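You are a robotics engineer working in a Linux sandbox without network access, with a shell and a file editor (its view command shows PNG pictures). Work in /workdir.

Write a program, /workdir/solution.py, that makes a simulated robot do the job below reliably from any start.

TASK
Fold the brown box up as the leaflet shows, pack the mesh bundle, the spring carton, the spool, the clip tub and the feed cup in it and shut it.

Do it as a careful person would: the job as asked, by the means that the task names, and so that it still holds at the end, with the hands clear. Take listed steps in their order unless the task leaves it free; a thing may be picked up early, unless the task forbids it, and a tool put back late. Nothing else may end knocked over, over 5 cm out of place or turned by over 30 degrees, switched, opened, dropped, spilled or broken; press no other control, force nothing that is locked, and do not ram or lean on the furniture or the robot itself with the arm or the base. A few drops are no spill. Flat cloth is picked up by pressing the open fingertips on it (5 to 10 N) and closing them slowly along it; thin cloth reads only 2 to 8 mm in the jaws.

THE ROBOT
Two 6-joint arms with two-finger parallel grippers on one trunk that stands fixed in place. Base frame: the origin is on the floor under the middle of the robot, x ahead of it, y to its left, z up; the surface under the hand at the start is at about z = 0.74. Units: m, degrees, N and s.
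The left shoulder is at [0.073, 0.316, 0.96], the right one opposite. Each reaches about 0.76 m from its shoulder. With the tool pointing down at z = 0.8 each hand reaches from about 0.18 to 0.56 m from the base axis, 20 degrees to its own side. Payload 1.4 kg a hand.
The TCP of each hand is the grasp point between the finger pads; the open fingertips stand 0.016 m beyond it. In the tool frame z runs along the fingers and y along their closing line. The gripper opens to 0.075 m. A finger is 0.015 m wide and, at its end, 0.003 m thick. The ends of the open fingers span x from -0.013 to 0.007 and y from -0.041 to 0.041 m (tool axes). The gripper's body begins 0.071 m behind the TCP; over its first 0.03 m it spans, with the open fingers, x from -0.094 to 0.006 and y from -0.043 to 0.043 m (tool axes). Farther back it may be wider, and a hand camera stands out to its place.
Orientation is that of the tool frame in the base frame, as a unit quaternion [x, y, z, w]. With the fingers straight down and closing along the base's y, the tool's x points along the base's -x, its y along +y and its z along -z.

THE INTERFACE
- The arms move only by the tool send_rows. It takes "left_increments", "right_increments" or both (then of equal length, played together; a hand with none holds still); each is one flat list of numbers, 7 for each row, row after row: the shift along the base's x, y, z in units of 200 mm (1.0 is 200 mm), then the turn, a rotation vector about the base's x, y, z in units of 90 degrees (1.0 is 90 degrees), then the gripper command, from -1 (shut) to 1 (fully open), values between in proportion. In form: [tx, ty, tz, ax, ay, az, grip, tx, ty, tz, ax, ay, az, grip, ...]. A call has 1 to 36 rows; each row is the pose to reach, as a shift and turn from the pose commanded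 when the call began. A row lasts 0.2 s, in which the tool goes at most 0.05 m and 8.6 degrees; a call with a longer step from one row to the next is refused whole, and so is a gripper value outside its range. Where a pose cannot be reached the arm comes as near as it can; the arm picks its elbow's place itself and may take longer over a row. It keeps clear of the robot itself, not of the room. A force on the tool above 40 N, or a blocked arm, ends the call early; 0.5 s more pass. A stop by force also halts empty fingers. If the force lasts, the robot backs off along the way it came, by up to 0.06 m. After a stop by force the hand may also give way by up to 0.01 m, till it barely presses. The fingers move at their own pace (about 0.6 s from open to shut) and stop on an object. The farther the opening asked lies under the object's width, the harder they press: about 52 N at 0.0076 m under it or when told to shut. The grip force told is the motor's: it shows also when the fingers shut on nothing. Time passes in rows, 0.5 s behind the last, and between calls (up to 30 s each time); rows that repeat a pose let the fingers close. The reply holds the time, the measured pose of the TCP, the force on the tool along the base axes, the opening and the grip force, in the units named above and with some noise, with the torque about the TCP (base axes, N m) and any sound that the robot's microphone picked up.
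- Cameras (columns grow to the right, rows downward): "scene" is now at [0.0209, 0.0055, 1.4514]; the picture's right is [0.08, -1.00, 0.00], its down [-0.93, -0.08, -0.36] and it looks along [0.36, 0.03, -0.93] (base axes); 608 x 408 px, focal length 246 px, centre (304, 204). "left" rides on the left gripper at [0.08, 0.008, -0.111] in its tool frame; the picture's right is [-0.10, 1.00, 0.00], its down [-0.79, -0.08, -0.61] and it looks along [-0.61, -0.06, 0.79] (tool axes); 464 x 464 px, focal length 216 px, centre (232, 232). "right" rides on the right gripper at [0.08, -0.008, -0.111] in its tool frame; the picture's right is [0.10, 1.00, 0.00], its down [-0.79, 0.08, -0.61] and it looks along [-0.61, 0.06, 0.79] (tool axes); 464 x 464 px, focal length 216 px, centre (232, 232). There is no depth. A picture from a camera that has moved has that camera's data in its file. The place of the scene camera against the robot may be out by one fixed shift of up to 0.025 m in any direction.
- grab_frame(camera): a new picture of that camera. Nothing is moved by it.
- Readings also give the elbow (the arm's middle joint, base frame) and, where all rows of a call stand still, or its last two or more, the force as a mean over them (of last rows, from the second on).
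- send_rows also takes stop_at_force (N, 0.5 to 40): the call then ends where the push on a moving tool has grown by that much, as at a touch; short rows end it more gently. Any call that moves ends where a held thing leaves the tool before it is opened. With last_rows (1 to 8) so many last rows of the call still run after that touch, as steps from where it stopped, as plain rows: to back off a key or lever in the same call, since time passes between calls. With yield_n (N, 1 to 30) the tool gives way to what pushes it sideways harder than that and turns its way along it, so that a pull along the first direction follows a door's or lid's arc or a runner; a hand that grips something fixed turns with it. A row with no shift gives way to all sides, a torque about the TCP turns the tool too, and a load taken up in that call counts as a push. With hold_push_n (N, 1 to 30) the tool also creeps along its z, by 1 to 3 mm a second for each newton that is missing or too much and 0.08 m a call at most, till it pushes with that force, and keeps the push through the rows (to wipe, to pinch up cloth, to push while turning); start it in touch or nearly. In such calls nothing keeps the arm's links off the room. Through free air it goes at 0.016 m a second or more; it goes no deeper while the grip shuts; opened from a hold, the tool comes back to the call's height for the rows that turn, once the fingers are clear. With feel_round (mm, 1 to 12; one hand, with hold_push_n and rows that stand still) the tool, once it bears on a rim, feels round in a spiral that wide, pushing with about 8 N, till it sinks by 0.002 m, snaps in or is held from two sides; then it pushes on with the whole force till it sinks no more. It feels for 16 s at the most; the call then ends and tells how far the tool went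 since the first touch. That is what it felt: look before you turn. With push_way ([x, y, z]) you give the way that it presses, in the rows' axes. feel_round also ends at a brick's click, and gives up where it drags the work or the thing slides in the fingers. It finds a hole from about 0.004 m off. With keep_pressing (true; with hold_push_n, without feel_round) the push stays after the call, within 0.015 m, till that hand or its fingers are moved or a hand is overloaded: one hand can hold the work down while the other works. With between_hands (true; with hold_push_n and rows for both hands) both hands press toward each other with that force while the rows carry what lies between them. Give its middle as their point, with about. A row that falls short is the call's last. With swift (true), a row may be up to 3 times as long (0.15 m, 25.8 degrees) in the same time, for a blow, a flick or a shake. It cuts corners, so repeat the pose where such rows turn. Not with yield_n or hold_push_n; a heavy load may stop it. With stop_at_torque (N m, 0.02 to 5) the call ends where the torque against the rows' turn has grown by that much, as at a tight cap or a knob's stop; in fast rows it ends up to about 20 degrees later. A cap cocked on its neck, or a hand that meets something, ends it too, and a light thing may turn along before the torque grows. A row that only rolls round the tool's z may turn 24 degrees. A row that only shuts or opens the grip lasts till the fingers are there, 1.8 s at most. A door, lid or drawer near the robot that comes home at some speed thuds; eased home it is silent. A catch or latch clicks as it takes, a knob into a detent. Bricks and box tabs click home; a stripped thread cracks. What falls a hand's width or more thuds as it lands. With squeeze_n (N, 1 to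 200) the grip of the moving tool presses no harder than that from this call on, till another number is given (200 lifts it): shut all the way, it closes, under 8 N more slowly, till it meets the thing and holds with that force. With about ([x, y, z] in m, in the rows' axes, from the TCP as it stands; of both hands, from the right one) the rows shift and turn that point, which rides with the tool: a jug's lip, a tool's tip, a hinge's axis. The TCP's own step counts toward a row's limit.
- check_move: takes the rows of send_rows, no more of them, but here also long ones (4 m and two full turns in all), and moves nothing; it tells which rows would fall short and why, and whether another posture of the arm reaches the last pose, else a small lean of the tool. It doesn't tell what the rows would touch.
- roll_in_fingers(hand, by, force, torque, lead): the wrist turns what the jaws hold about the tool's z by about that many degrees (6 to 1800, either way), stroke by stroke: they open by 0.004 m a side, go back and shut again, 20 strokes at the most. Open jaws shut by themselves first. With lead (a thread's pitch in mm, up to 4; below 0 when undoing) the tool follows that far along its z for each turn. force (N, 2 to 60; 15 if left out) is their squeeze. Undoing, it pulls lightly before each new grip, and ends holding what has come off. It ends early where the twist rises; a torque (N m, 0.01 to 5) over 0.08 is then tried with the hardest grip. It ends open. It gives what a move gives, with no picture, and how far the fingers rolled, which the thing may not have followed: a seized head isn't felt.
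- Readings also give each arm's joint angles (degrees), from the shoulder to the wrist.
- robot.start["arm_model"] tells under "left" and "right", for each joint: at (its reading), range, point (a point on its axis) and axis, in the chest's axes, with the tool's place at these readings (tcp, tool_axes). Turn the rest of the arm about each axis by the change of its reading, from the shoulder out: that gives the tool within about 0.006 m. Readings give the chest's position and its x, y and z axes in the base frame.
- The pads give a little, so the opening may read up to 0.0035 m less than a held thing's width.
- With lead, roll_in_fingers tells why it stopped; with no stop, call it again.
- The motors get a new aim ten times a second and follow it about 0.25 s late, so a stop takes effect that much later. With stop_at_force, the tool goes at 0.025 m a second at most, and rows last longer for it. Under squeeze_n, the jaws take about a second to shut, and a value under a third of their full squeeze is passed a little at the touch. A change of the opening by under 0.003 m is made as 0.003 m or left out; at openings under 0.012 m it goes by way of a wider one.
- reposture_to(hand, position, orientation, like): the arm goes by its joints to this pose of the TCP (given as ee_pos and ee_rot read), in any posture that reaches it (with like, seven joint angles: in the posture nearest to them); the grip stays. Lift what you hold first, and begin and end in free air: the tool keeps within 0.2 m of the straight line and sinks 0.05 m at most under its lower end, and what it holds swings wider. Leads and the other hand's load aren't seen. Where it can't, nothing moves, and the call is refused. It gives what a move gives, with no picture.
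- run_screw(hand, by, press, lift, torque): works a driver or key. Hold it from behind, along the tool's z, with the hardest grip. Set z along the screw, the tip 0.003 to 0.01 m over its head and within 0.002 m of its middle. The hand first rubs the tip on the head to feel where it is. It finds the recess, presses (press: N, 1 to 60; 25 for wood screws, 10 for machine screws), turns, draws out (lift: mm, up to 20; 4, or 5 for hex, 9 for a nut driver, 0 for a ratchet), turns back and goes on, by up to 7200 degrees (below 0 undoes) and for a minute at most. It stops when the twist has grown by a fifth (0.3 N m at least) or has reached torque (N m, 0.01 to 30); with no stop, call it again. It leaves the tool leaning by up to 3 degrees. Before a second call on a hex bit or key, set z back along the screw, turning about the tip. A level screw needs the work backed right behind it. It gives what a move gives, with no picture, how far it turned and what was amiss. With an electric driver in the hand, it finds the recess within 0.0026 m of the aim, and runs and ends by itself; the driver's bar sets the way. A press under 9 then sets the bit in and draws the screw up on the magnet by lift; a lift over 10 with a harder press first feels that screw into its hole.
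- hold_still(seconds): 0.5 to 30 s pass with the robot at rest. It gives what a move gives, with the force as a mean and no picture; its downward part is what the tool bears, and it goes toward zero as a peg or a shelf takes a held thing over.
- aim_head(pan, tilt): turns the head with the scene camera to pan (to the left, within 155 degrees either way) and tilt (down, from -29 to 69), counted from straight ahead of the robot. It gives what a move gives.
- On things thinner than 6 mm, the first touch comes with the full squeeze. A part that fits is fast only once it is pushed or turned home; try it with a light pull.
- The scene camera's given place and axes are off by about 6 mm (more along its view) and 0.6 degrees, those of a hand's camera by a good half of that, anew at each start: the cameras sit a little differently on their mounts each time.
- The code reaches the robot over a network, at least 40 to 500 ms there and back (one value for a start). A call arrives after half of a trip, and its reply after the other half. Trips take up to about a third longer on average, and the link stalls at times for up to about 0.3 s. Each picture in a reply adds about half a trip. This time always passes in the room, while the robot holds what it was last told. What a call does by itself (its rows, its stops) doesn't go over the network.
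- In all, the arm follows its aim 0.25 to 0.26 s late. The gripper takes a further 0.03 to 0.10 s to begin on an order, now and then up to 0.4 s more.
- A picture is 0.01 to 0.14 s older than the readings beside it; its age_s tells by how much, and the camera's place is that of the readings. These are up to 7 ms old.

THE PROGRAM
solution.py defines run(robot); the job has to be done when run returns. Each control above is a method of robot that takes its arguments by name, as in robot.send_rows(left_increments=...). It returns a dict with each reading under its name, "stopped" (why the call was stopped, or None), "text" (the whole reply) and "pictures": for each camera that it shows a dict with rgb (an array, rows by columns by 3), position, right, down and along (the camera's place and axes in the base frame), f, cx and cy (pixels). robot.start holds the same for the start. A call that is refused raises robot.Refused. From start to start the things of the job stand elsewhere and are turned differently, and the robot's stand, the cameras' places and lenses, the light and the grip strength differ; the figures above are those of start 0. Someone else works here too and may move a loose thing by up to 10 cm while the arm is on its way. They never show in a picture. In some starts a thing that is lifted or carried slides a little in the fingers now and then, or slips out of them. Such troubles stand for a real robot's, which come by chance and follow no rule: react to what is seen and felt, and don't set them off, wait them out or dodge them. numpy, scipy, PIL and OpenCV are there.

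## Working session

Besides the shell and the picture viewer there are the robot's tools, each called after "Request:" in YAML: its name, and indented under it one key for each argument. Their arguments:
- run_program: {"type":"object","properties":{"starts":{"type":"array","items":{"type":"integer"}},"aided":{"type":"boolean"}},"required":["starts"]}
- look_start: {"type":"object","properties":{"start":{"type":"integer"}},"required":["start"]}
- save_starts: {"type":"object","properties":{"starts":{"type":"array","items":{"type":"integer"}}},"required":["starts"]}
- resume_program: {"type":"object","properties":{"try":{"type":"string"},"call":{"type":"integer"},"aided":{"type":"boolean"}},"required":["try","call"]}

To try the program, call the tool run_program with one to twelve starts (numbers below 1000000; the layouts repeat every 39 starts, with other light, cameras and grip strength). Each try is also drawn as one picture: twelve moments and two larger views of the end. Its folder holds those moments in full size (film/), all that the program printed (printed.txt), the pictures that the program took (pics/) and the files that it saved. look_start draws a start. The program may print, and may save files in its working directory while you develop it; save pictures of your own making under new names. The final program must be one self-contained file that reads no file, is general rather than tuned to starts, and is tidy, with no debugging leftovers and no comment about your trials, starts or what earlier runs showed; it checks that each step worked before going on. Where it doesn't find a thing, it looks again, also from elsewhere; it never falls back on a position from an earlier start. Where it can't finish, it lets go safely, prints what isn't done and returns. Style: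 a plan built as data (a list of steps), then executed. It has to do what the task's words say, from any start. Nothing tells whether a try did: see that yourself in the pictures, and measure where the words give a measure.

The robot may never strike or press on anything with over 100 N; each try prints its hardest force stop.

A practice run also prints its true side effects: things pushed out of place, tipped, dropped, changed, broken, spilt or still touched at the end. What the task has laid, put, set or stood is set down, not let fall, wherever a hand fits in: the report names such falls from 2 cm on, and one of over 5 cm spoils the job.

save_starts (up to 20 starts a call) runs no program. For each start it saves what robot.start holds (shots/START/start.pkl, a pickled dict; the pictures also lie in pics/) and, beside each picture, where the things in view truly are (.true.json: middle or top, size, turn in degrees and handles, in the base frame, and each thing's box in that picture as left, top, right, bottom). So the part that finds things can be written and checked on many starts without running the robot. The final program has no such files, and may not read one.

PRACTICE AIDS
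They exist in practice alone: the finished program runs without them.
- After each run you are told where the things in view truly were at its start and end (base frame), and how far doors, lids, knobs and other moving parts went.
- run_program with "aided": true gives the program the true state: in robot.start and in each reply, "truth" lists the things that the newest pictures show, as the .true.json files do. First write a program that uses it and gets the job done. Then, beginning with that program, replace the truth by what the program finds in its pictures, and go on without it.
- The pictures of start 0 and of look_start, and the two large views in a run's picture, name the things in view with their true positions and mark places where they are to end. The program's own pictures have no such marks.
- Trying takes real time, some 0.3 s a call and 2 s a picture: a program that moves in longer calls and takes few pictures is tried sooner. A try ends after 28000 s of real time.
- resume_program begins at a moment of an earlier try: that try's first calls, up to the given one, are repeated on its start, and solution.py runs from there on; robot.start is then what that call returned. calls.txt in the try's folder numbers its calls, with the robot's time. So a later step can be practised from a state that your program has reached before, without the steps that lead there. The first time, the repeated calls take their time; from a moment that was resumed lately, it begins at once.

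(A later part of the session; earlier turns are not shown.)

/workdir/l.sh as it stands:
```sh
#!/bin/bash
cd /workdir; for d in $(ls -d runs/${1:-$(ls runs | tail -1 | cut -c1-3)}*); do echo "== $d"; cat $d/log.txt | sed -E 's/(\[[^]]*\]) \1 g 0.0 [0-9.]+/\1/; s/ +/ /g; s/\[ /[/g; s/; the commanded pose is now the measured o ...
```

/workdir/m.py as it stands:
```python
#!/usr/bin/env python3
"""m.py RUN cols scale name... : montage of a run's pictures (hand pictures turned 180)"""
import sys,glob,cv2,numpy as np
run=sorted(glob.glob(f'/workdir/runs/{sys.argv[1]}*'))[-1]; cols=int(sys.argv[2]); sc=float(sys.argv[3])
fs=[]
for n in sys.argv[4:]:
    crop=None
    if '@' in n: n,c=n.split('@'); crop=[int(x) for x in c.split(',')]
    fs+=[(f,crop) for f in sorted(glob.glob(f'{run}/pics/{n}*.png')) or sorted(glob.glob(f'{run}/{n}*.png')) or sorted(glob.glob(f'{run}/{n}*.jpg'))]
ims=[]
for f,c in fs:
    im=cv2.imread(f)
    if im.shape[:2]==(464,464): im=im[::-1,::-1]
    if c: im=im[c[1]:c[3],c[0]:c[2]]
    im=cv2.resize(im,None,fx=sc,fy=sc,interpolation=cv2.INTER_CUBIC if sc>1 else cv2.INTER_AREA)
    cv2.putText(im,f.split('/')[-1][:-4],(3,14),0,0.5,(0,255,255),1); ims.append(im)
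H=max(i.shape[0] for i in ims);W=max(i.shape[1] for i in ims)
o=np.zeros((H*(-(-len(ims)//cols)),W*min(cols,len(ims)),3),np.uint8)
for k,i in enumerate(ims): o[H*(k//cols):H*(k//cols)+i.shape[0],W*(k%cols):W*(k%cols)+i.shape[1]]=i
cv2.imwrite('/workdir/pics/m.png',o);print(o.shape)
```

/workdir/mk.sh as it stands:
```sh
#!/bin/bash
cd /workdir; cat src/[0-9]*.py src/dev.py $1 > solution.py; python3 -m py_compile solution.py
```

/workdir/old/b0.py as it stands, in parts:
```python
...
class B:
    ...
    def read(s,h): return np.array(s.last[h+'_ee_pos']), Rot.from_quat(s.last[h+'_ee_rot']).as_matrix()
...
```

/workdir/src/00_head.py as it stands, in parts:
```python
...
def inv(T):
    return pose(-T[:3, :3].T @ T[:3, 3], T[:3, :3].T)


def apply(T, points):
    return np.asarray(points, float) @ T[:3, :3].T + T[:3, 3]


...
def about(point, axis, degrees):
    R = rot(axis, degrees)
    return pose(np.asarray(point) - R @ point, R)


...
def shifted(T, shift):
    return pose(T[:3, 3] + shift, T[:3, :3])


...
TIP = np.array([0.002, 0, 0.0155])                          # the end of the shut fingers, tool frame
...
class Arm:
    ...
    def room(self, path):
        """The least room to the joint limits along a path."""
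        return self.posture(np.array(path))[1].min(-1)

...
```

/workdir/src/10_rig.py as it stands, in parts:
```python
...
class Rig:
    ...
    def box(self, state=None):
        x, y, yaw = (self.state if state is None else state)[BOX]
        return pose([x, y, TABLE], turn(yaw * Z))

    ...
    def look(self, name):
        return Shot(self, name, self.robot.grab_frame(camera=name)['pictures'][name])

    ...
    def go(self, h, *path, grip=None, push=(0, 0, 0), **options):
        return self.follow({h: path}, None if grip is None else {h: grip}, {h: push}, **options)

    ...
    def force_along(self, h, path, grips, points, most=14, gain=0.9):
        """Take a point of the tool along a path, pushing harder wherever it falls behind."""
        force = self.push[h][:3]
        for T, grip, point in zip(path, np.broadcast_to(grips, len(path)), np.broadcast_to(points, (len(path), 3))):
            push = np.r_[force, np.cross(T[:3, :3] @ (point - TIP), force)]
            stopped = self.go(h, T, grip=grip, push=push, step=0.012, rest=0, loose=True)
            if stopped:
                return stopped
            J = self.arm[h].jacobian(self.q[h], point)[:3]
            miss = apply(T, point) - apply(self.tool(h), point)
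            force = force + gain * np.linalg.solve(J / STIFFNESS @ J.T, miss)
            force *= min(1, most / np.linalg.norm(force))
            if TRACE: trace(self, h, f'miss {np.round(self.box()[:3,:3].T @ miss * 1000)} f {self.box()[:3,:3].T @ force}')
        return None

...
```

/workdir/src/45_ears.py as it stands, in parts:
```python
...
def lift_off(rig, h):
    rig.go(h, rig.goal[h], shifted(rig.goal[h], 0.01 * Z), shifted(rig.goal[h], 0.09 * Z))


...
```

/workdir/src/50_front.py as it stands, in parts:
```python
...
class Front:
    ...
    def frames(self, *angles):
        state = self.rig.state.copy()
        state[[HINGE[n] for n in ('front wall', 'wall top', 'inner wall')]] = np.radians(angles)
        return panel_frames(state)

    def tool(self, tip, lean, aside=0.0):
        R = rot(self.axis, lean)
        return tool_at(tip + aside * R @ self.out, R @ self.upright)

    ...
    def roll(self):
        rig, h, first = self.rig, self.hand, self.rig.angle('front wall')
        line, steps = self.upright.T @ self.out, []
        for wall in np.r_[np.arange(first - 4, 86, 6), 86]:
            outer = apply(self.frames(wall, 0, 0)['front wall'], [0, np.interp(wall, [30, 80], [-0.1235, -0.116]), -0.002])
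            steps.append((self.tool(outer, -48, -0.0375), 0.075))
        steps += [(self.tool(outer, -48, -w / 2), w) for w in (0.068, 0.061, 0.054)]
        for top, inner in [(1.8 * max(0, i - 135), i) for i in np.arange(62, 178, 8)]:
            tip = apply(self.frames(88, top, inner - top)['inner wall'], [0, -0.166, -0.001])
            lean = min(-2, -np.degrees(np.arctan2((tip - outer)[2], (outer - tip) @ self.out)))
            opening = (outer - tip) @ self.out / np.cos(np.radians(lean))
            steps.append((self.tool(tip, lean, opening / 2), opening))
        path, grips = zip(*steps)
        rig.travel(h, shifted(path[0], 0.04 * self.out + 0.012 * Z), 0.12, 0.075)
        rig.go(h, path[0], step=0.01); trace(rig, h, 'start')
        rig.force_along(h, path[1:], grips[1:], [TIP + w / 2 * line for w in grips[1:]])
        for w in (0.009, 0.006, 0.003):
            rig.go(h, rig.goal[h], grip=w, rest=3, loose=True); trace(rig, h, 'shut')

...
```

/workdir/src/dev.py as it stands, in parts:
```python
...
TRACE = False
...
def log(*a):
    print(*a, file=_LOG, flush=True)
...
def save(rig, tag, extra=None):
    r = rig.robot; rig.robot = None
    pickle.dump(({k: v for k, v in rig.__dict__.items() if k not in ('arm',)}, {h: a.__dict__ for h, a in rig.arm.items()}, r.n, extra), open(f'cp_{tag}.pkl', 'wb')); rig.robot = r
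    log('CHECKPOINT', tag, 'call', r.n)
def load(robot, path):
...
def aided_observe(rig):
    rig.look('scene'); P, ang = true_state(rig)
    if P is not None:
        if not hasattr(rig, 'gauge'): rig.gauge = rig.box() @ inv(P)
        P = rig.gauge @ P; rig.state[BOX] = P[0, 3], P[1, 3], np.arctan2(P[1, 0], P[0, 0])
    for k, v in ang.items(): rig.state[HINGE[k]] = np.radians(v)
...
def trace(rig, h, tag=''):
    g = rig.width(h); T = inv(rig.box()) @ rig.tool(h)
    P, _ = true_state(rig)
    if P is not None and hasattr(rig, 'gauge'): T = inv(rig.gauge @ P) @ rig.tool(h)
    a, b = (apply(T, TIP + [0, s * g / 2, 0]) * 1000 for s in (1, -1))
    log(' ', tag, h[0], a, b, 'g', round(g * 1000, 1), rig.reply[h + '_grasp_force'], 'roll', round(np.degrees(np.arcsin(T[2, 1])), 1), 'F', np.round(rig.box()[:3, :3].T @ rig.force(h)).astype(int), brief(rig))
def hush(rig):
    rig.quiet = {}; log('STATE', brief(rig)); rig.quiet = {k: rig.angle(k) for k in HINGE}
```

```bash
cd /workdir; ./l.sh | sed -E 's/box [0-9]+ [0-9]+ [-0-9.]+//; s/roll //; s/F \[[^]]*\]//'
```

```text
== runs/072_start25
STATE  IW=67 LBE=-3 LFE=81 LS=80 LF=89 RBE=-8 RFE=82 RLW=75 RS=83
 at l [-0.1 -156.8 13.7] [-0.2 -129. 25.2] g 30.1 0.0 -22.6   
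 5 miss [1. -3. -2.] want 0 l [-0.4 -113.3 58.2] [-0.4 -111.2 57.6] g 2.2 53.9 15.4   FW=48 IW=55
 1 miss [-0. 1. 1.] want 45 l [0.5 -153.2 43.2] [0.6 -107.8 42.8] g 45.4 0.1 0.6   FW=21 IW=63
 FW=21 IW=63
CHECKPOINT lifted call 361
 start l [2.6 -122.8 6.8] [2.3 -72.6 62.4] g 74.9 0.0 -47.9   FW=21 IW=63
 miss [-2. 0. 3.] f [-0.2 -0.4 1.1] l [2. -122.2 9.5] [2. -72. 65.] g 74.9 0.0 -47.9   FW=24 IW=63
 miss [-1. -0. 1.] f [-0.4 -0.6 1.7] l [1.4 -120.5 14.8] [1. -70.2 70.4] g 74.9 0.0 -47.9   FW=30 IW=63
 miss [-2. 2. 1.] f [-0.6 -0.3 1.9] l [1.5 -119.8 18. ] [0.8 -69.5 73.5] g 74.9 0.0 -47.8   FW=32 IW=63
 miss [-1. 3. 2.] f [-0.8 0.2 2.2] l [0.8 -118.3 19.9] [0.2 -68. 75.4] g 74.9 0.0 -47.8   FW=35 IW=63
 miss [-1. 3. 1.] f [-1. 0.9 2.1] l [0.7 -115.6 23.1] [0.2 -65.3 78.6] g 74.9 0.1 -47.8   FW=40 IW=63
 miss [0. 4. 1.] f [-1.1 2. 2. ] l [-0.3 -113.9 24.6] [-0.3 -63.5 80. ] g 74.9 0.1 -47.7   FW=43 IW=63
 miss [1. 4. 1.] f [-1.1 3. 1.7] l [-0.8 -110.5 26.4] [-1. -60.1 81.8] g 74.9 0.0 -47.7   FW=48 IW=63
 miss [2. 4. 2.] f [-1. 3.9 1.7] l [-1.7 -107.1 26.9] [-1.7 -56.6 82.2] g 74.9 0.1 -47.6   FW=53 IW=63
 miss [2. 3. -0.] f [-0.8 4.7 1.2] l [-1.8 -102.6 29.7] [-1.8 -52. 84.9] g 74.9 0.1 -47.5   FW=61 IW=63 RFE=83
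 miss [1. 1. -1.] f [-0.7 5.1 0.6] l [-1.4 -97.4 31. ] [-1.2 -47.2 86.6] g 74.9 0.0 -47.9   FW=70 IW=63 LFE=84 RFE=85 RS=81
 miss [2. -2. -2.] f [-0.4 4.8 0.1] l [-1.7 -91.7 32.5] [-1.7 -41.8 88.4] g 74.9 0.0 -48.3   FW=81 IW=63 LFE=87 LS=78 RFE=88 RS=81
 miss [1. -1. -2.] f [-0.3 4.7 -0.5] l [-1.3 -91. 32.7] [-1.2 -41.2 88.7] g 74.9 0.0 -48.3   FW=82 IW=63 LFE=87 LS=78 RFE=88 RS=81
 miss [1. -3. -3.] f [-0.1 4.1 -0.9] l [-1. -89. 33.1] [-0.5 -43.7 84.1] g 68.2 0.9 -48.4   FW=86 IW=63 LFE=89 LS=78 RFE=89 RS=81
 miss [-3. -5. 2.] f [-0.2 2.1 0.8] l [2.6 -87.4 28.1] [2.9 -46.6 74. ] g 61.4 0.8 -48.4   FW=84 IW=63 LFE=88 LS=78 RFE=88 RS=81
 miss [-1. -1. 1.] f [-0.4 1.5 1.4] l [1.3 -91. 29.4] [1.3 -54.6 70.2] g 54.7 1.3 -48.2   FW=78 IW=64 LFE=86 LS=78 RFE=87 RS=81
 miss [-2. 6. 4.] f [-0.7 3.1 1.5] l [1.5 -98.8 26.4] [1.4 -68.7 63.4] g 47.7 6.6 -50.8   FW=61 IW=85 LS=78 RS=81
 miss [-1. 7. 3.] f [-1. 5. 1.4] l [0.9 -100. 27. ] [0.8 -68.2 60.7] g 46.4 8.9 -46.7   FW=62 IW=90 LS=78 RS=80
 miss [-0. 5. 2.] f [-1.2 6.2 1.5] l [0.5 -98. 27.6] [0.5 -64.3 58. ] g 45.4 11.3 -42.1   FW=65 IW=92 LS=77 RFE=83 RS=80
 miss [-0. 4. 2.] f [-1.3 7.1 1.6] l [0.5 -97.7 28. ] [0.5 -62.9 54.6] g 43.8 12.8 -37.5   FW=65 IW=98 LS=77 RFE=83 RS=80 WT=-1
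 miss [0. 4. 2.] f [-1.3 7.8 2. ] l [-0.1 -97.1 28. ] [0. -61.7 50.2] g 41.9 16.1 -32.1   FW=66 IW=104 LFE=86 LS=77 RFE=83 RS=80 WT=-2
 miss [0. 0. 1.] f [-1.3 7.8 2.2] l [0.4 -94.7 29. ] [0.4 -57.9 48.4] g 41.6 24.9 -27.8   FW=70 IW=106 LFE=92 LS=77 RFE=84 RS=79 WT=-3
 miss [0. -2. 0.] f [-1.3 7.3 2.5] l [0.8 -93.1 29.4] [0.7 -55.7 45.3] g 40.6 31.5 -23.0   FW=74 IW=111 LFE=96 RFE=86 RS=80 WT=-7
 miss [1. -3. -0.] f [-1.2 6.7 2.7] l [0.1 -92.7 29.8] [0.1 -55.6 41.8] g 39.0 46.7 -17.9   FW=75 IW=116 LFE=98 LS=83 RFE=87 WT=-8
 miss [0. -7. -1.] f [-1.2 5.4 2.9] l [0.4 -90.6 30.1] [0.3 -52.5 38.6] g 39.0 46.5 -12.7   FW=80 IW=116 LFE=104 LS=85 RFE=93 WT=-7
 miss [1. -10. -1.] f [-1.2 3.7 2.8] l [-0.2 -88.7 30.9] [-0.3 -50. 35.8] g 39.0 45.7 -7.2   FW=84 IW=115 LFE=110 LS=87 RFE=98 RS=85 WT=-6
 miss [1. -11. -3.] f [-1.3 1.8 1.8] l [-0.3 -88.6 30.8] [-0.4 -49.7 33.9] g 39.0 45.7 -4.5   FW=86 IW=115 LFE=111 LS=89 RFE=100 RS=86 WT=-5
 miss [1. -10. -5.] f [-1.4 0.2 -0.4] l [-0.4 -89.9 30.2] [-0.5 -51. 33. ] g 39.0 45.1 -4.1   FW=85 IW=116 LFE=111 LS=89 RFE=99 RS=86 WT=-5
 miss [2. -6. -8.] f [-1.4 -0.7 -4. ] l [-0.7 -95.2 29.8] [-0.9 -56.3 31.5] g 39.0 44.7 -2.6   FW=79 IW=118 LFE=97 LS=90 RFE=88 RS=87
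 miss [1. -6. -10.] f [-1.4 -1.7 -8.7] l [-0.7 -96.1 29.3] [-0.8 -57.2 31. ] g 39.0 44.2 -2.5   FW=79 IW=118 LFE=97 LS=90 RFE=88 RS=87
 miss [1. -7. -12.] f [-1.5 -2.6 -13.7] l [-0.3 -96.6 28.5] [-0.5 -58. 30.1] g 38.7 43.9 -2.4   FW=78 IW=119 LFE=97 LS=90 RFE=88 RS=87
 shut l [0.2 -96.6 28.6] [0. -58. 30.4] g 38.7 44.5 -2.7   FW=78 IW=119 LFE=96 LS=90 RFE=88 RS=87
 shut l [0.2 -96.7 28.6] [0. -58.1 30.4] g 38.7 43.9 -2.7   FW=78 IW=119 LFE=96 LS=90 RFE=88 RS=87
 shut l [0.1 -96.8 28.6] [-0. -58.2 30.4] g 38.7 43.9 -2.7   FW=78 IW=119 LFE=95 LS=90 RFE=88 RS=87
CHECKPOINT over call 396
18:17
```

```bash
cd /workdir; cat > /tmp/ed.py <<'EOF'
s=open('/workdir/src/50_front.py').read()
a=s.index("        for wall in np.r_[np.arange(first - 4, 86, 6), 86]:"); b=s.index("        path, grips = zip(*steps)")
s=s[:a]+'''        for wall in np.r_[np.arange(first - 4, 86, 7), 89]:
            outer = apply(self.frames(wall, 0, 0)['front wall'], [0, np.interp(wall, [30, 80], [-0.1235, -0.117]), -0.002])
            steps.append((self.tool(outer, np.interp(wall, [35, 80], [-48, -62]), -0.0375), 0.075))
        steps += [(self.tool(outer, -62, -w / 2), w) for w in (0.068, 0.061, 0.054, 0.047)]
        for top, inner in [(1.8 * max(0, i - 135), i) for i in np.arange(54, 178, 8)]:
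            tip = apply(self.frames(89, top, inner - top)['inner wall'], [0, -0.165, -0.001])
            lean = min(-2, -np.degrees(np.arctan2((tip - outer)[2], (outer - tip) @ self.out)))
            opening = (outer - tip) @ self.out / np.cos(np.radians(lean))
            steps.append((self.tool(tip, lean, opening / 2), opening))
'''+s[b:]
open('/workdir/src/50_front.py','w').write(s)
s=open('/workdir/src/10_rig.py').read()
s=s.replace("f {self.box()[:3,:3].T @ force}","f {np.round(self.box()[:3,:3].T @ force)[1:]}")
open('/workdir/src/10_rig.py','w').write(s)
EOF
python3 /tmp/ed.py
cat > e.py <<'EOF'
def run(robot):
    global TRACE
    rig = load(robot,'072*/cp_lifted.pkl'); aided_observe(rig); hush(rig); TRACE = True
    f = Front(rig); f.roll(); save(rig, 'over'); rig.look('right'); rig.look('left')
EOF
./mk.sh e.py
```

```text
(no output)
```

Request:
resume_program:
  try: "072_start25"
  call: 361
  aided: true

```text
start 25: the program ran to its end; ended at 680 s after 38 calls; force stops 0; side effects: spares is still touched; spares front is still touched; spares inner is still touched; picture: runs/073_start25/film.png
truly, at the start (base frame, m): brown box middle [0.378, 0.141, 0.741], turned -178.0 degrees; mesh bundle middle [0.301, 0.398, 0.75], turned -98.0 degrees; brown box inside top [0.379, 0.139, 0.743], turned -178.0 degrees; spring carton middle [0.365, -0.343, 0.753], turned -99.0 degrees; spool middle [0.402, 0.428, 0.752], turned 62.0 degrees; clip tub middle [0.54, 0.387, 0.754], turned -44.0 degrees; feed cup middle [0.518, -0.258, 0.755], turned 28.0 degrees; brown box wall top middle [0.375, 0.274, 0.741], turned to -0.0 degrees (shut 90.0, open 0.0); brown box inner wall middle [0.374, 0.299, 0.741], turned to 0.0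 degrees (shut 90.0, open 0.0); brown box front wall middle [0.376, 0.249, 0.741], turned to -0.0 degrees (shut 90.0, open 0.0); brown box right front ear middle [0.263, 0.248, 0.741], turned to -0.0 degrees (shut 90.0, open 0.0); brown box right side middle [0.265, 0.138, 0.741], turned to 0.0 degrees (shut 90.0, open 0.0); brown box left front ear middle [0.488, 0.254, 0.741], turned to -0.0 degrees (shut 90.0, open 0.0); brown box left side middle [0.492, 0.144, 0.741], turned to 0.0 degrees (shut 90.0, open 0.0); brown box lid flap middle [0.387, -0.169, 0.741], turned to 0.0 degrees (shut 90.0, open 0.0); brown box back wall middle [0.381, 0.033, 0.741], turned to -0.0 degrees (shut 90.0, open 0.0)
truly, at the end (base frame, m): brown box middle [0.396, 0.137, 0.741], turned -180.0 degrees; mesh bundle middle [0.301, 0.398, 0.75], turned -98.0 degrees; brown box inside top [0.396, 0.136, 0.743], turned -180.0 degrees; spool middle [0.402, 0.428, 0.752], turned 62.0 degrees; clip tub middle [0.54, 0.387, 0.754], turned -44.0 degrees; feed cup middle [0.518, -0.258, 0.755], turned 28.0 degrees; brown box wall top middle [0.396, 0.221, 0.787], turned to 42.5 degrees (shut 90.0, open 0.0); brown box inner wall middle [0.396, 0.214, 0.769], turned to 125.2 degrees (shut 90.0, open 0.0); brown box front wall middle [0.396, 0.224, 0.763], turned to 90.6 degrees (shut 90.0, open 0.0); brown box back wall middle [0.397, 0.029, 0.741], turned to 0.2 degrees (shut 90.0, open 0.0); brown box right front ear middle [0.33, 0.22, 0.764], turned to 89.9 degrees (shut 90.0, open 0.0); brown box right side middle [0.303, 0.137, 0.763], turned to 86.9 degrees (shut 90.0, open 0.0); brown box left side middle [0.489, 0.138, 0.763], turned to 86.9 degrees (shut 90.0, open 0.0); brown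 box right back ear middle [0.301, 0.029, 0.763], turned to -8.5 degrees (shut 90.0, open 0.0); brown box left back ear middle [0.491, 0.03, 0.763], turned to -2.6 degrees (shut 90.0, open 0.0); brown box lid middle [0.398, -0.074, 0.742], turned to -0.2 degrees (shut 90.0, open 0.0)
truly, parts that move: brown box wall top turns from 90 (shut) to 0 (open) degrees: -0 at the start, -0 to 42.5 on the way, 42.5 at the end; brown box inner wall turns from 90 (shut) to 0 (open) degrees: 0 at the start, 0 to 126.1 on the way, 125.2 at the end; brown box front wall turns from 90 (shut) to 0 (open) degrees: -0 at the start, -0 to 90.6 on the way, 90.6 at the end; brown box right front ear turns from 90 (shut) to 0 (open) degrees: -0 at the start, -0 to 89.9 on the way, 89.9 at the end; brown box right side turns from 90 (shut) to 0 (open) degrees: 0 at the start, 0 to 86.9 on the way, 86.9 at the end; brown box left front ear turns from 90 (shut) to 0 (open) degrees: -0 at the start, -0 to 89.9 on the way, 89.9 at the end; brown box left side turns from 90 (shut) to 0 (open) degrees: 0 at the start, 0 to 86.9 on the way, 86.9 at the end; brown box lid flap turns from 90 (shut) to 0 (open) degrees: 0 at the start, 0 to 89.4 on the way, 89.4 at the end
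```

```bash
cd /workdir; ./l.sh | sed -E 's/box [0-9]+ [0-9]+ [-0-9.]+//; s/roll //; s/F \[[^]]*\]//; s/l \[[-0-9.]+ /l [/; s/\] \[[-0-9.]+ /] [/' | tail -26
```

```text
 miss [3. 0. 2.] f [5. 1.] l [-90.7 29.7] [-55.9 96. ] g 74.9 0.0 -62.3   FW=82 LFE=87 LS=78 RFE=88 RS=81
 miss [2. -2. -0.] f [4. 1.] l [-89. 31.8] [-57.4 92.2] g 68.2 1.0 -62.4   FW=86 LFE=88 LS=78 RFE=89 RS=81
 miss [1. -3. -2.] f [3. 1.] l [-87.4 33.8] [-59.3 88.4] g 61.4 0.5 -62.7   FW=89 LFE=89 LS=78 RFE=89 RS=81
 miss [2. -3. -4.] f [2. 1.] l [-87.4 35.6] [-62.4 84. ] g 54.4 0.4 -62.7   FW=86 LFE=89 LS=78 RFE=89 RS=81
 miss [1. -3. -3.] f [2. 0.] l [-88.2 34.9] [-66.5 77. ] g 47.4 0.0 -62.8   FW=85 LFE=88 LS=78 RFE=88 RS=81
 miss [-4. 1. 2.] f [2. 1.] l [-91.8 28.4] [-66. 68.6] g 47.7 0.9 -57.3   FW=80 IW=66 LFE=87 LS=78 RFE=88 RS=81
 miss [-3. 0. 0.] f [2. 1.] l [-91. 31.4] [-63.9 66.7] g 44.5 0.7 -52.6   FW=83 IW=66 LFE=88 LS=78 RFE=88 RS=81
 miss [-1. -1. -1.] f [2. 1.] l [-90.2 32. ] [-60.3 65.3] g 44.8 1.0 -48.0   FW=84 IW=69 LFE=88 LS=78 RFE=88 RS=81
 miss [-0. -2. -2.] f [1. 0.] l [-88.9 33.2] [-58.4 61.9] g 41.9 0.3 -43.3   FW=87 IW=72 LFE=89 LS=78 RFE=89 RS=81
 miss [0. -2. -2.] f [1. -0.] l [-88.3 33.9] [-57.9 57.7] g 38.7 0.2 -38.1   FW=88 IW=77 LFE=89 LS=78 RFE=89 RS=81
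 miss [1. -2. -2.] f [1. -0.] l [-88.6 33.4] [-56.1 54.5] g 38.7 0.1 -33.0   FW=88 IW=83 LFE=89 LS=78 RFE=89 RS=81 WT=3
 miss [1. -1. -2.] f [1. -1.] l [-89.4 33.8] [-57.7 50.4] g 35.8 0.1 -27.6   FW=87 IW=90 LFE=89 LS=78 RFE=89 RS=81 WT=4
 miss [1. -2. -3.] f [0. -2.] l [-88.5 34.3] [-57.7 46.9] g 33.3 2.3 -22.2   FW=88 IW=96 LFE=89 RFE=89 RS=81 WT=4
 miss [0. -2. -3.] f [0. -3.] l [-88.2 34.6] [-59.1 43.3] g 30.4 1.5 -16.5   FW=89 IW=102 LFE=89 RFE=89 RS=81 WT=4
 miss [1. -2. -4.] f [-0. -5.] l [-88.1 35.4] [-61. 40.2] g 27.5 0.1 -10.0   FW=90 IW=108 LFE=90 RFE=90 RS=81 WT=6
 miss [1. -3. -5.] f [-0. -7.] l [-88.6 36.8] [-61.2 38.8] g 27.5 0.0 -4.2   FW=90 IW=109 LFE=90 RFE=90 RS=81 WT=7
 miss [1. -4. -7.] f [-1. -11.] l [-87.7 36.2] [-61.8 37.6] g 25.9 7.4 -3.0   FW=90 IW=112 LFE=90 RFE=90 WT=7
 miss [1. -4. -9.] f [-1. -14.] l [-87.9 34.9] [-62.9 36.1] g 25.0 10.2 -2.8   FW=90 IW=114 LFE=90 LS=82 RFE=90 WT=8
 miss [1. -4. -11.] f [-1. -14.] l [-87.8 33.7] [-64.4 34.8] g 23.4 18.0 -2.6   FW=90 IW=117 LFE=90 LS=82 RFE=90 WT=9
 miss [1. -4. -12.] f [-1. -14.] l [-87.5 32.5] [-66.4 33.4] g 21.1 21.9 -2.3   FW=90 IW=120 LFE=90 LS=83 RFE=90 WT=12
 miss [1. -4. -14.] f [-1. -14.] l [-87.8 32.1] [-69.7 32.8] g 18.2 23.8 -2.3   FW=90 IW=122 LFE=90 LS=84 RFE=90 WT=16
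 shut l [-85.8 32.3] [-72.7 32.8] g 13.1 28.8 -2.4   FW=90 IW=126 LFE=90 LS=86 RFE=90 RS=86 WT=25
 shut l [-85.8 32.5] [-74.9 33. ] g 10.9 31.3 -2.4   FW=90 IW=125 LFE=90 LS=86 RFE=90 RS=86 WT=35
 shut l [-85.8 32.5] [-76.2 32.8] g 9.6 54.6 -2.2   FW=91 IW=125 LFE=90 LS=87 RFE=90 RS=87 WT=42
CHECKPOINT over call 397
18:19
```

```bash
cd /workdir
cat > e.py <<'EOF'
def run(robot):
    global TRACE
    rig = load(robot,'073*/cp_over.pkl'); aided_observe(rig); hush(rig); TRACE = True
    f = Front(rig); h = f.hand
    def at(z, w): return f.tool(apply(f.box, [0, -0.0885, z]), -2, -w / 2)
    rig.go(h, at(0.033, 0.01), grip=0.008, rest=1); trace(rig, h, 'rebase')
    for w, z in ((0.013, 0.026), (0.016, 0.019), (0.019, 0.013)):
        rig.go(h, at(z, w), grip=w, push=-6 * Z, step=0.005, rest=2, loose=True); trace(rig, h, 'down')
    for w in (0.014, 0.011, 0.008, 0.0):
        rig.go(h, at(0.013, max(w, 0.01)), grip=w, push=-3 * Z, step=0.005, rest=3, loose=True); trace(rig, h, 'shut')
    for F in (12, 20, 26):
        rig.go(h, at(0.013, 0.01), push=-F * Z, rest=2, loose=True); trace(rig, h, 'push')
    rig.look('right')
    rig.go(h, at(0.013, 0.01), rest=1, loose=True); trace(rig, h, 'off')
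    for w in (0.012, 0.018, 0.03):
        rig.go(h, at(0.013, w), grip=w, step=0.005, rest=3, loose=True); trace(rig, h, 'open')
    rig.look('right')
EOF
./mk.sh e.py; sed -i "s/cut -c1-200; done/sed -E 's\/roll \/\/' | cut -c1-200; done/" l.sh
```

```text
(no output)
```

Request:
resume_program:
  try: "073_start25"
  call: 397
  aided: true

```text
start 25: the program ran to its end; ended at 703 s after 18 calls; force stops 0; side effects: spares is still touched; spares front is still touched; spares inner is still touched; picture: runs/074_start25/film.png
truly, at the start (base frame, m): brown box middle [0.378, 0.141, 0.741], turned -178.0 degrees; mesh bundle middle [0.301, 0.398, 0.75], turned -98.0 degrees; brown box inside top [0.379, 0.139, 0.743], turned -178.0 degrees; spring carton middle [0.365, -0.343, 0.753], turned -99.0 degrees; spool middle [0.402, 0.428, 0.752], turned 62.0 degrees; clip tub middle [0.54, 0.387, 0.754], turned -44.0 degrees; feed cup middle [0.518, -0.258, 0.755], turned 28.0 degrees; brown box wall top middle [0.375, 0.274, 0.741], turned to -0.0 degrees (shut 90.0, open 0.0); brown box inner wall middle [0.374, 0.299, 0.741], turned to 0.0 degrees (shut 90.0, open 0.0); brown box front wall middle [0.376, 0.249, 0.741], turned to -0.0 degrees (shut 90.0, open 0.0); brown box right front ear middle [0.263, 0.248, 0.741], turned to -0.0 degrees (shut 90.0, open 0.0); brown box right side middle [0.265, 0.138, 0.741], turned to 0.0 degrees (shut 90.0, open 0.0); brown box left front ear middle [0.488, 0.254, 0.741], turned to -0.0 degrees (shut 90.0, open 0.0); brown box left side middle [0.492, 0.144, 0.741], turned to 0.0 degrees (shut 90.0, open 0.0); brown box lid flap middle [0.387, -0.169, 0.741], turned to 0.0 degrees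 (shut 90.0, open 0.0); brown box back wall middle [0.381, 0.033, 0.741], turned to -0.0 degrees (shut 90.0, open 0.0)
truly, at the end (base frame, m): brown box middle [0.396, 0.138, 0.741], turned -180.0 degrees; mesh bundle middle [0.301, 0.398, 0.75], turned -98.0 degrees; brown box inside top [0.396, 0.136, 0.743], turned -180.0 degrees; spool middle [0.402, 0.428, 0.752], turned 62.0 degrees; clip tub middle [0.54, 0.387, 0.754], turned -44.0 degrees; feed cup middle [0.518, -0.258, 0.755], turned 28.0 degrees; brown box inner wall middle [0.396, 0.209, 0.773], turned to 104.3 degrees (shut 90.0, open 0.0); brown box front wall middle [0.396, 0.225, 0.763], turned to 87.4 degrees (shut 90.0, open 0.0); brown box wall top middle [0.396, 0.224, 0.787], turned to 42.3 degrees (shut 90.0, open 0.0); brown box back wall middle [0.397, 0.029, 0.741], turned to 0.2 degrees (shut 90.0, open 0.0); brown box left front ear middle [0.461, 0.222, 0.764], turned to 89.3 degrees (shut 90.0, open 0.0); brown box right front ear middle [0.33, 0.221, 0.764], turned to 89.3 degrees (shut 90.0, open 0.0); brown box right side middle [0.304, 0.137, 0.763], turned to 87.0 degrees (shut 90.0, open 0.0); brown box left side middle [0.489, 0.138, 0.763], turned to 87.0 degrees (shut 90.0, open 0.0); brown box right back ear middle [0.301, 0.029, 0.763], turned to -8.5 degrees (shut 90.0, open 0.0); brown box left back ear middle [0.491, 0.031, 0.763], turned to -2.7 degrees (shut 90.0, open 0.0)
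truly, parts that move: brown box wall top turns from 90 (shut) to 0 (open) degrees: -0 at the start, -0 to 58.6 on the way, 42.3 at the end; brown box inner wall turns from 90 (shut) to 0 (open) degrees: 0 at the start, 0 to 126.1 on the way, 104.3 at the end; brown box front wall turns from 90 (shut) to 0 (open) degrees: -0 at the start, -0 to 90.6 on the way, 87.4 at the end; brown box right front ear turns from 90 (shut) to 0 (open) degrees: -0 at the start, -0 to 90 on the way, 89.3 at the end; brown box right side turns from 90 (shut) to 0 (open) degrees: 0 at the start, 0 to 87.6 on the way, 87 at the end; brown box left front ear turns from 90 (shut) to 0 (open) degrees: -0 at the start, -0 to 90 on the way, 89.3 at the end; brown box left side turns from 90 (shut) to 0 (open) degrees: 0 at the start, 0 to 87.6 on the way, 87 at the end; brown box lid flap turns from 90 (shut) to 0 (open) degrees: 0 at the start, 0 to 0 on the way, 0 at the end
```

```bash
cd /workdir; ./l.sh | sed -E 's/box [0-9]+ [0-9]+ [-0-9.]+//; s/l \[[-0-9.]+ /l [/; s/\] \[[-0-9.]+ /] [/' | tail -26
```

```text
== runs/074_start25
STATE  FW=91 IW=125 LBE=-3 LFE=90 LS=87 LF=89 RBE=-8 RFE=90 RLW=75 RS=87 WT=42
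 rebase l [-86.2 33.2] [-76.1 33.6] g 10.2 15.2 -2.2 F [-2 1 -2]  IW=123
 down l [-87.7 32. ] [-74.6 32.5] g 13.1 8.9 -2.2 F [0 0 8]  WT=30
 down l [-88.1 21.4] [-71.6 22.1] g 16.6 3.1 -2.3 F [2 1 8]  IW=124 WT=36
 down l [-87.8 10.1] [-68.6 10.7] g 19.2 2.5 -1.8 F [1 -1 6]  IW=123 WT=39
 shut l [-87.1 9.4] [-72.4 9.7] g 14.7 8.2 -1.4 F [0 0 3]  IW=124 WT=45
 shut l [-86.8 9.4] [-74.6 9.7] g 12.2 7.0 -1.3 F [-2 1 2]  IW=122 WT=51
 shut l [-86.9 8.8] [-77.3 9.1] g 9.6 12.9 -1.3 F [-2 2 2]  IW=122 WT=56
 shut l [-86.8 9. ] [-78.5 9.2] g 8.3 53.8 -1.1 F [-2 3 3]  IW=122 WT=57
 push l [-87.6 8.3] [-79.3 8.4] g 8.3 54.1 -0.8 F [-3 3 12]  IW=122 WT=58
 push l [-87.9 7.8] [-79.6 7.9] g 8.3 54.3 -0.7 F [-1 3 19]  IW=121 WT=58
 push l [-88.4 6.8] [-80.1 6.9] g 8.3 54.3 -0.6 F [-2 3 25]  IW=121 WT=58
 off l [-87.7 8.7] [-79.4 8.8] g 8.3 54.4 -0.8 F [-2 3 0]  IW=121 WT=59
 open l [-87.4 9. ] [-76.2 9.2] g 11.2 5.2 -1.3 F [0 1 1]  IW=121 WT=54
 open l [-88.2 8.9] [-70.1 9.5] g 18.2 1.4 -2.0 F [2 0 0]  IW=115 WT=50
 open l [-88.5 11.7] [-58.7 12.7] g 29.8 1.1 -1.9 F [2 -2 1]  FW=87 IW=104
18:20
```

```bash
cd /workdir
cat > e.py <<'EOF'
def run(robot):
    global TRACE
    rig = load(robot,'073*/cp_over.pkl'); aided_observe(rig); hush(rig); TRACE = True
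    f = Front(rig); h = f.hand
    def at(z, w, x=0, pitch=0):
        T = f.tool(apply(f.box, [x, -0.0885, z]), 0, -w / 2)
        return about(apply(T, TIP), T[:3, 1], -pitch) @ T
    log('x axis', f.box[:3,:3].T @ at(0,0)[:3, 0], 'corner', apply(inv(f.box) @ at(0.01, 0.01, 0.05, 20), [-0.094, 0, -0.071]) * 1000, rig.arm[h].room([at(0.01, 0.01, 0.05, 30)]))
    rig.go(h, at(0.033, 0.01), grip=0.008, rest=1)
    for w, z, x in ((0.014, 0.028, 0), (0.02, 0.022, 0.01), (0.025, 0.015, 0.03), (0.025, 0.012, 0.05)):
        rig.go(h, at(z, w, x), grip=w, push=-1 * Z, step=0.005, rest=1, loose=True)
    trace(rig, h, 'down')
    for w in (0.017, 0.012, 0.005):
        rig.go(h, at(0.012, max(w, 0.01), 0.05), grip=w, step=0.005, rest=3, loose=True)
    trace(rig, h, 'shut')
    rig.go(h, at(0.012, 0.01, 0.05), grip=0.0085, step=0.005, rest=3, loose=True); trace(rig, h, 'light')
    lift_off(rig, 'right'); rig.go('right', shifted(rig.goal['right'], [0, -0.06, -0.03])); save(rig, 'clamp')
    for p in (12, 18, 22, 26, 30, 34):
        rig.go(h, at(0.012, 0.01, 0.05, p), push=-4 * Z, step=0.01, rest=2, loose=True); trace(rig, h, f'pitch {p} {np.degrees(np.arccos(-rig.tool(h)[2,2])):.1f}')
    rig.look('right')
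EOF
./mk.sh e.py
```

```text
(no output)
```

Request:
resume_program:
  try: "073_start25"
  call: 397
  aided: true

```text
start 25: the program ran to its end; ended at 709 s after 21 calls; force stops 0; side effects: spares front is still touched; spares inner is still touched; picture: runs/075_start25/film.png
truly, at the start (base frame, m): brown box middle [0.378, 0.141, 0.741], turned -178.0 degrees; mesh bundle middle [0.301, 0.398, 0.75], turned -98.0 degrees; brown box inside top [0.379, 0.139, 0.743], turned -178.0 degrees; spring carton middle [0.365, -0.343, 0.753], turned -99.0 degrees; spool middle [0.402, 0.428, 0.752], turned 62.0 degrees; clip tub middle [0.54, 0.387, 0.754], turned -44.0 degrees; feed cup middle [0.518, -0.258, 0.755], turned 28.0 degrees; brown box wall top middle [0.375, 0.274, 0.741], turned to -0.0 degrees (shut 90.0, open 0.0); brown box inner wall middle [0.374, 0.299, 0.741], turned to 0.0 degrees (shut 90.0, open 0.0); brown box front wall middle [0.376, 0.249, 0.741], turned to -0.0 degrees (shut 90.0, open 0.0); brown box right front ear middle [0.263, 0.248, 0.741], turned to -0.0 degrees (shut 90.0, open 0.0); brown box right side middle [0.265, 0.138, 0.741], turned to 0.0 degrees (shut 90.0, open 0.0); brown box left front ear middle [0.488, 0.254, 0.741], turned to -0.0 degrees (shut 90.0, open 0.0); brown box left side middle [0.492, 0.144, 0.741], turned to 0.0 degrees (shut 90.0, open 0.0); brown box lid flap middle [0.387, -0.169, 0.741], turned to 0.0 degrees (shut 90.0, open 0.0); brown box back wall middle [0.381, 0.033, 0.741], turned to -0.0 degrees (shut 90.0, open 0.0)
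truly, at the end (base frame, m): brown box middle [0.361, 0.139, 0.742], turned -180.0 degrees; mesh bundle middle [0.301, 0.398, 0.75], turned -98.0 degrees; brown box inside top [0.361, 0.137, 0.743], turned -180.0 degrees; clip tub middle [0.54, 0.387, 0.754], turned -44.0 degrees; brown box inner wall middle [0.361, 0.219, 0.767], turned to 119.3 degrees (shut 90.0, open 0.0); brown box front wall middle [0.361, 0.225, 0.763], turned to 90.6 degrees (shut 90.0, open 0.0); brown box wall top middle [0.361, 0.222, 0.786], turned to 59.8 degrees (shut 90.0, open 0.0); brown box right front ear middle [0.296, 0.222, 0.764], turned to 90.0 degrees (shut 90.0, open 0.0); brown box left back ear middle [0.455, 0.032, 0.763], turned to -2.7 degrees (shut 90.0, open 0.0); brown box left side middle [0.454, 0.139, 0.763], turned to 87.7 degrees (shut 90.0, open 0.0); brown box left front ear middle [0.426, 0.222, 0.764], turned to 90.0 degrees (shut 90.0, open 0.0); brown box back wall middle [0.362, 0.03, 0.742], turned to -0.0 degrees (shut 90.0, open 0.0); brown box right side middle [0.269, 0.138, 0.763], turned to 87.7 degrees (shut 90.0, open 0.0); brown box left lid wing middle [0.466, -0.075, 0.742], turned to 0.3 degrees (shut 90.0, open 0.0); brown box lid middle [0.362, -0.073, 0.742], turned to 0.0 degrees (shut 90.0, open 0.0); brown box right back ear middle [0.266, 0.031, 0.763], turned to -8.5 degrees (shut 90.0, open 0.0)
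truly, parts that move: brown box wall top turns from 90 (shut) to 0 (open) degrees: -0 at the start, -0 to 59.8 on the way, 59.8 at the end; brown box inner wall turns from 90 (shut) to 0 (open) degrees: 0 at the start, 0 to 125.2 on the way, 119.3 at the end; brown box front wall turns from 90 (shut) to 0 (open) degrees: -0 at the start, -0 to 90.7 on the way, 90.6 at the end; brown box right front ear turns from 90 (shut) to 0 (open) degrees: -0 at the start, -0 to 90 on the way, 90 at the end; brown box right side turns from 90 (shut) to 0 (open) degrees: 0 at the start, 0 to 87.7 on the way, 87.7 at the end; brown box left front ear turns from 90 (shut) to 0 (open) degrees: -0 at the start, -0 to 90 on the way, 90 at the end; brown box left side turns from 90 (shut) to 0 (open) degrees: 0 at the start, 0 to 87.7 on the way, 87.7 at the end; brown box lid flap turns from 90 (shut) to 0 (open) degrees: 0 at the start, 0 to 0 on the way, 0 at the end
```

```bash
cd /workdir; ./l.sh | sed -E 's/box [0-9]+ [0-9]+ [-0-9.]+//' | tail -26; ./m.py 075 2 1 '*right' film/11
```

```text
== runs/075_start25
STATE  FW=91 IW=125 LBE=-3 LFE=81 LS=87 LF=89 RBE=-8 RFE=90 RLW=75 RS=87 WT=42
x axis [1. -0. 0.] corner [-10.6 -83.5 124.1] 26.748814193117596
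 down l [12.4 -87.2 18.7] [12.3 -63.2 18.8] g 24.0 2.8 -0.3 F [-6 -3 1]  IW=119 WT=32
 ! 404 send_rows ['stopped in row 3 (left hand): the held thing left the tool'] 
 ! 406 send_rows ['stopped in row 4 (left hand): the held thing left the tool'] 
 shut l [15.8 -85.6 17.9] [16. -77. 17.9] g 8.6 28.4 -0.1 F [-5 1 1]  IW=122 WT=56
 light l [14.5 -86. 18. ] [14.5 -76.1 17.9] g 9.9 10.4 0.3 F [-2 0 2]  IW=122 WT=55
 ! 410 send_rows ['right hand out of reach, approached as far as the arm can: row 6 (row 6: the arm would meet the other arm; short by 0.006 m and 1.0 degrees)'] | None
CHECKPOINT clamp call 411
 pitch 12 14.1 l [14.4 -87.1 15.5] [14.4 -77.8 15.4] g 9.3 7.6 0.5 F [-4 -1 3]  IW=120 WT=58
 pitch 18 19.3 l [14.5 -86.9 14.8] [14.5 -77.9 14.7] g 9.0 6.3 0.1 F [-4 -1 3]  IW=120 WT=59
 pitch 22 23.1 l [14. -87. 14.2] [14. -78. 14.2] g 9.0 5.8 0.1 F [-3 0 4]  IW=120 WT=59
 pitch 26 26.9 l [14. -87.4 14.1] [13.8 -78.4 14. ] g 9.0 5.6 0.2 F [-4 0 3]  IW=120 WT=60
 pitch 30 30.6 l [13.9 -87.3 13.6] [13.8 -78.3 13.6] g 9.0 5.9 0.1 F [-3 0 3]  IW=119 WT=60
 pitch 34 34.2 l [13.4 -87.4 13.4] [13.3 -78.4 13.4] g 9.0 6.0 0.1 F [-3 1 1]  IW=119 WT=60
18:22
(464, 1280, 3)
```

View /workdir/pics/m.png

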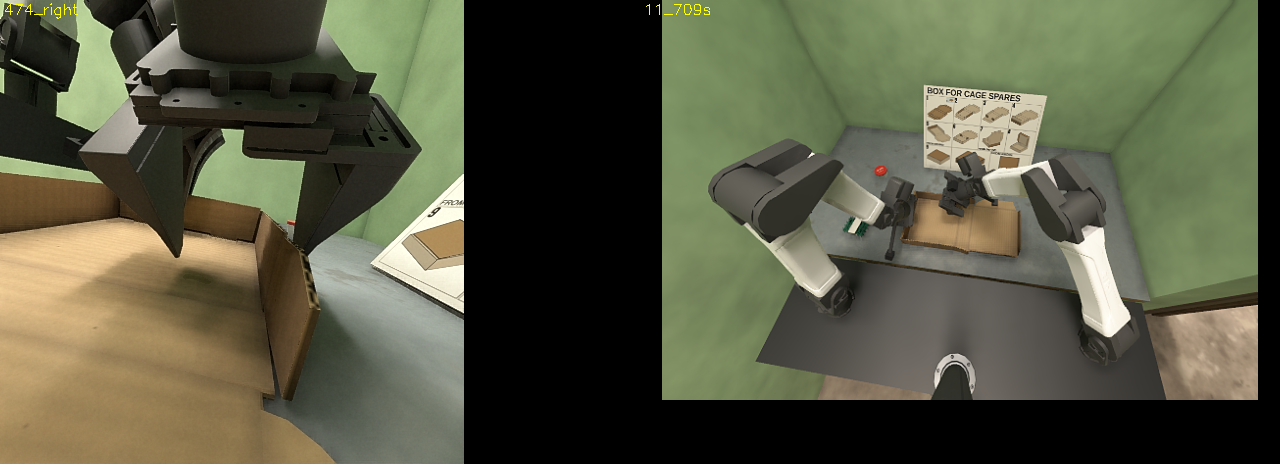

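```bash
cd /workdir; cat > e.py <<'EOF'
def run(robot):
    global TRACE
    rig = load(robot,'073*/cp_over.pkl'); aided_observe(rig); hush(rig); TRACE = True
    f = Front(rig); h = f.hand
    def at(z, w, x=0, pitch=0):
        T = f.tool(apply(f.box, [x, -0.0885, z]), 0, -w / 2)
        return about(apply(T, TIP), T[:3, 1], pitch) @ T
    log('corner', apply(inv(f.box) @ at(0.01, 0.01, 0.05, 20), [-0.094, 0, -0.071]) * 1000, rig.arm[h].room([at(0.01, 0.01, 0.05, 30)]))
    rig.go(h, at(0.033, 0.01), grip=0.008, rest=1)
    for w, z, x in ((0.025, 0.033, 0), (0.046, 0.03, 0), (0.046, 0.012, 0.05)):
        rig.go(h, at(z, w + 0.004, x), grip=w, step=0.008, rest=1, loose=True)
    trace(rig, h, 'down')
    for w in (0.03, 0.02, 0.012, 0.005):
        rig.go(h, at(0.012, max(w, 0.01), 0.05), grip=w, step=0.005, rest=3, loose=True)
    trace(rig, h, 'shut')
    rig.go(h, at(0.012, 0.01, 0.05), grip=0.0085, step=0.005, rest=3, loose=True); trace(rig, h, 'light')
    T = rig.goal['right']; rig.go('right', T, shifted(T, -0.06 * T[:3, 2]), shifted(T, -0.06 * T[:3, 2] + [0, -0.08, 0])); save(rig, 'clamp')
    for p in (12, 18, 22, 26, 30, 34):
        rig.go(h, at(0.012, 0.01, 0.05, p), push=-4 * Z, step=0.01, rest=2, loose=True); trace(rig, h, f'pitch {p} {np.degrees(np.arccos(-rig.tool(h)[2,2])):.1f}')
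    rig.look('right')
EOF
./mk.sh e.py
```

```text
(no output)
```

Request:
resume_program:
  try: "073_start25"
  call: 397
  aided: true

```text
start 25: the program ran to its end; ended at 705 s after 18 calls; force stops 0; side effects: spares roll is still touched; spares inner is still touched; picture: runs/076_start25/film.png
truly, at the start (base frame, m): brown box middle [0.378, 0.141, 0.741], turned -178.0 degrees; mesh bundle middle [0.301, 0.398, 0.75], turned -98.0 degrees; brown box inside top [0.379, 0.139, 0.743], turned -178.0 degrees; spring carton middle [0.365, -0.343, 0.753], turned -99.0 degrees; spool middle [0.402, 0.428, 0.752], turned 62.0 degrees; clip tub middle [0.54, 0.387, 0.754], turned -44.0 degrees; feed cup middle [0.518, -0.258, 0.755], turned 28.0 degrees; brown box wall top middle [0.375, 0.274, 0.741], turned to -0.0 degrees (shut 90.0, open 0.0); brown box inner wall middle [0.374, 0.299, 0.741], turned to 0.0 degrees (shut 90.0, open 0.0); brown box front wall middle [0.376, 0.249, 0.741], turned to -0.0 degrees (shut 90.0, open 0.0); brown box right front ear middle [0.263, 0.248, 0.741], turned to -0.0 degrees (shut 90.0, open 0.0); brown box right side middle [0.265, 0.138, 0.741], turned to 0.0 degrees (shut 90.0, open 0.0); brown box left front ear middle [0.488, 0.254, 0.741], turned to -0.0 degrees (shut 90.0, open 0.0); brown box left side middle [0.492, 0.144, 0.741], turned to 0.0 degrees (shut 90.0, open 0.0); brown box lid flap middle [0.387, -0.169, 0.741], turned to 0.0 degrees (shut 90.0, open 0.0); brown box back wall middle [0.381, 0.033, 0.741], turned to -0.0 degrees (shut 90.0, open 0.0)
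truly, at the end (base frame, m): brown box middle [0.418, 0.13, 0.763], turned -179.0 degrees; mesh bundle middle [0.301, 0.398, 0.75], turned -98.0 degrees; brown box inside top [0.418, 0.128, 0.765], turned -179.0 degrees; spring carton middle [0.365, -0.343, 0.753], turned -99.0 degrees; clip tub middle [0.54, 0.387, 0.754], turned -44.0 degrees; feed cup middle [0.518, -0.258, 0.755], turned 28.0 degrees; brown box right front ear middle [0.355, 0.216, 0.8], turned to 82.0 degrees (shut 90.0, open 0.0); brown box front wall middle [0.419, 0.23, 0.778], turned to 54.1 degrees (shut 90.0, open 0.0); brown box inner wall middle [0.426, 0.224, 0.806], turned to 91.1 degrees (shut 90.0, open 0.0); brown box wall top middle [0.424, 0.244, 0.798], turned to 20.6 degrees (shut 90.0, open 0.0); brown box back wall middle [0.42, 0.022, 0.766], turned to 0.4 degrees (shut 90.0, open 0.0); brown box lid middle [0.422, -0.081, 0.769], turned to -0.0 degrees (shut 90.0, open 0.0); brown box right back ear middle [0.329, 0.022, 0.807], turned to -8.5 degrees (shut 90.0, open 0.0); brown box right lid wing middle [0.336, -0.085, 0.804], turned to 74.7 degrees (shut 90.0, open 0.0); brown box right side middle [0.33, 0.129, 0.805], turned to 82.2 degrees (shut 90.0, open 0.0); brown box left front ear middle [0.488, 0.219, 0.771], turned to 81.1 degrees (shut 90.0, open 0.0)
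truly, parts that move: brown box wall top turns from 90 (shut) to 0 (open) degrees: -0 at the start, -0 to 43.3 on the way, 20.6 at the end; brown box inner wall turns from 90 (shut) to 0 (open) degrees: 0 at the start, 0 to 125.2 on the way, 91.1 at the end; brown box front wall turns from 90 (shut) to 0 (open) degrees: -0 at the start, -0 to 90.6 on the way, 54.1 at the end; brown box right front ear turns from 90 (shut) to 0 (open) degrees: -0 at the start, -0 to 89.9 on the way, 82 at the end; brown box right side turns from 90 (shut) to 0 (open) degrees: 0 at the start, 0 to 86.9 on the way, 82.2 at the end; brown box left front ear turns from 90 (shut) to 0 (open) degrees: -0 at the start, -0 to 81.1 on the way, 81.1 at the end; brown box left side turns from 90 (shut) to 0 (open) degrees: 0 at the start, 0 to 86.9 on the way, 79.2 at the end; brown box lid flap turns from 90 (shut) to 0 (open) degrees: 0 at the start, 0 to 0 on the way, 0 at the end
```

```bash
cd /workdir; ./l.sh | sed -E 's/box [0-9]+ [0-9]+ [-0-9.]+//' | tail -26; ./m.py 076 1 1.3 '*right'
```

```text
== runs/076_start25
STATE  FW=91 IW=125 LBE=-3 LFE=81 LS=87 LF=89 RBE=-8 RFE=90 RLW=75 RS=87 WT=42
corner [-69.8 -83.5 58.4] 14.79175335065878
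 down l [42.8 -94.9 12.2] [42.5 -48.5 10.5] g 46.4 0.5 2.1 F [-6 -1 -1]  FW=78 IW=72 LS=79 RFE=87 RS=82 WT=20
 shut l [43.9 -103.8 9. ] [43.6 -63.2 8.5] g 40.6 53.5 0.7 F [-4 1 0]  FW=66 IW=88 LS=79 RFE=85 RS=82 WT=16
 light l [43.9 -103.9 9. ] [43.6 -63.3 8.5] g 40.6 54.0 0.7 F [-4 0 -1]  FW=66 IW=88 LS=79 RFE=85 RS=82 WT=16
CHECKPOINT clamp call 408
 pitch 12 10.0 l [51.2 -108.4 10. ] [51.1 -68.1 9.7] g 40.3 53.6 0.4 F [6 -1 3]  FW=60 IW=89 LS=79 RFE=83 RS=82 WT=19
 pitch 18 15.4 l [54.2 -111.1 9.6] [54.6 -71.1 9.2] g 40.0 51.7 0.5 F [4 0 5]  FW=56 IW=89 LS=79 RFE=82 RS=82 WT=20
 pitch 22 19.4 l [56.1 -112. 12.7] [56.6 -72.3 12.3] g 39.7 51.3 0.6 F [5 0 6]  FW=55 IW=90 LS=79 RFE=82 RS=82 WT=21
 pitch 26 23.0 l [55.2 -112.3 21. ] [55.8 -72.6 20.7] g 39.7 50.9 0.4 F [5 -1 9]  FW=54 IW=90 LS=79 RFE=82 RS=82 WT=21
 pitch 30 26.6 l [54.4 -112.5 29.3] [55. -72.8 29.1] g 39.7 50.9 0.3 F [6 -1 13]  FW=54 IW=90 LS=79 RFE=82 RS=82 WT=21
 pitch 34 30.1 l [54.1 -112.8 36.9] [54.7 -73.1 36.7] g 39.7 51.0 0.3 F [6 -2 17]  FW=54 IW=91 LS=79 RFE=82 RS=82 WT=21
18:23
(603, 603, 3)
```

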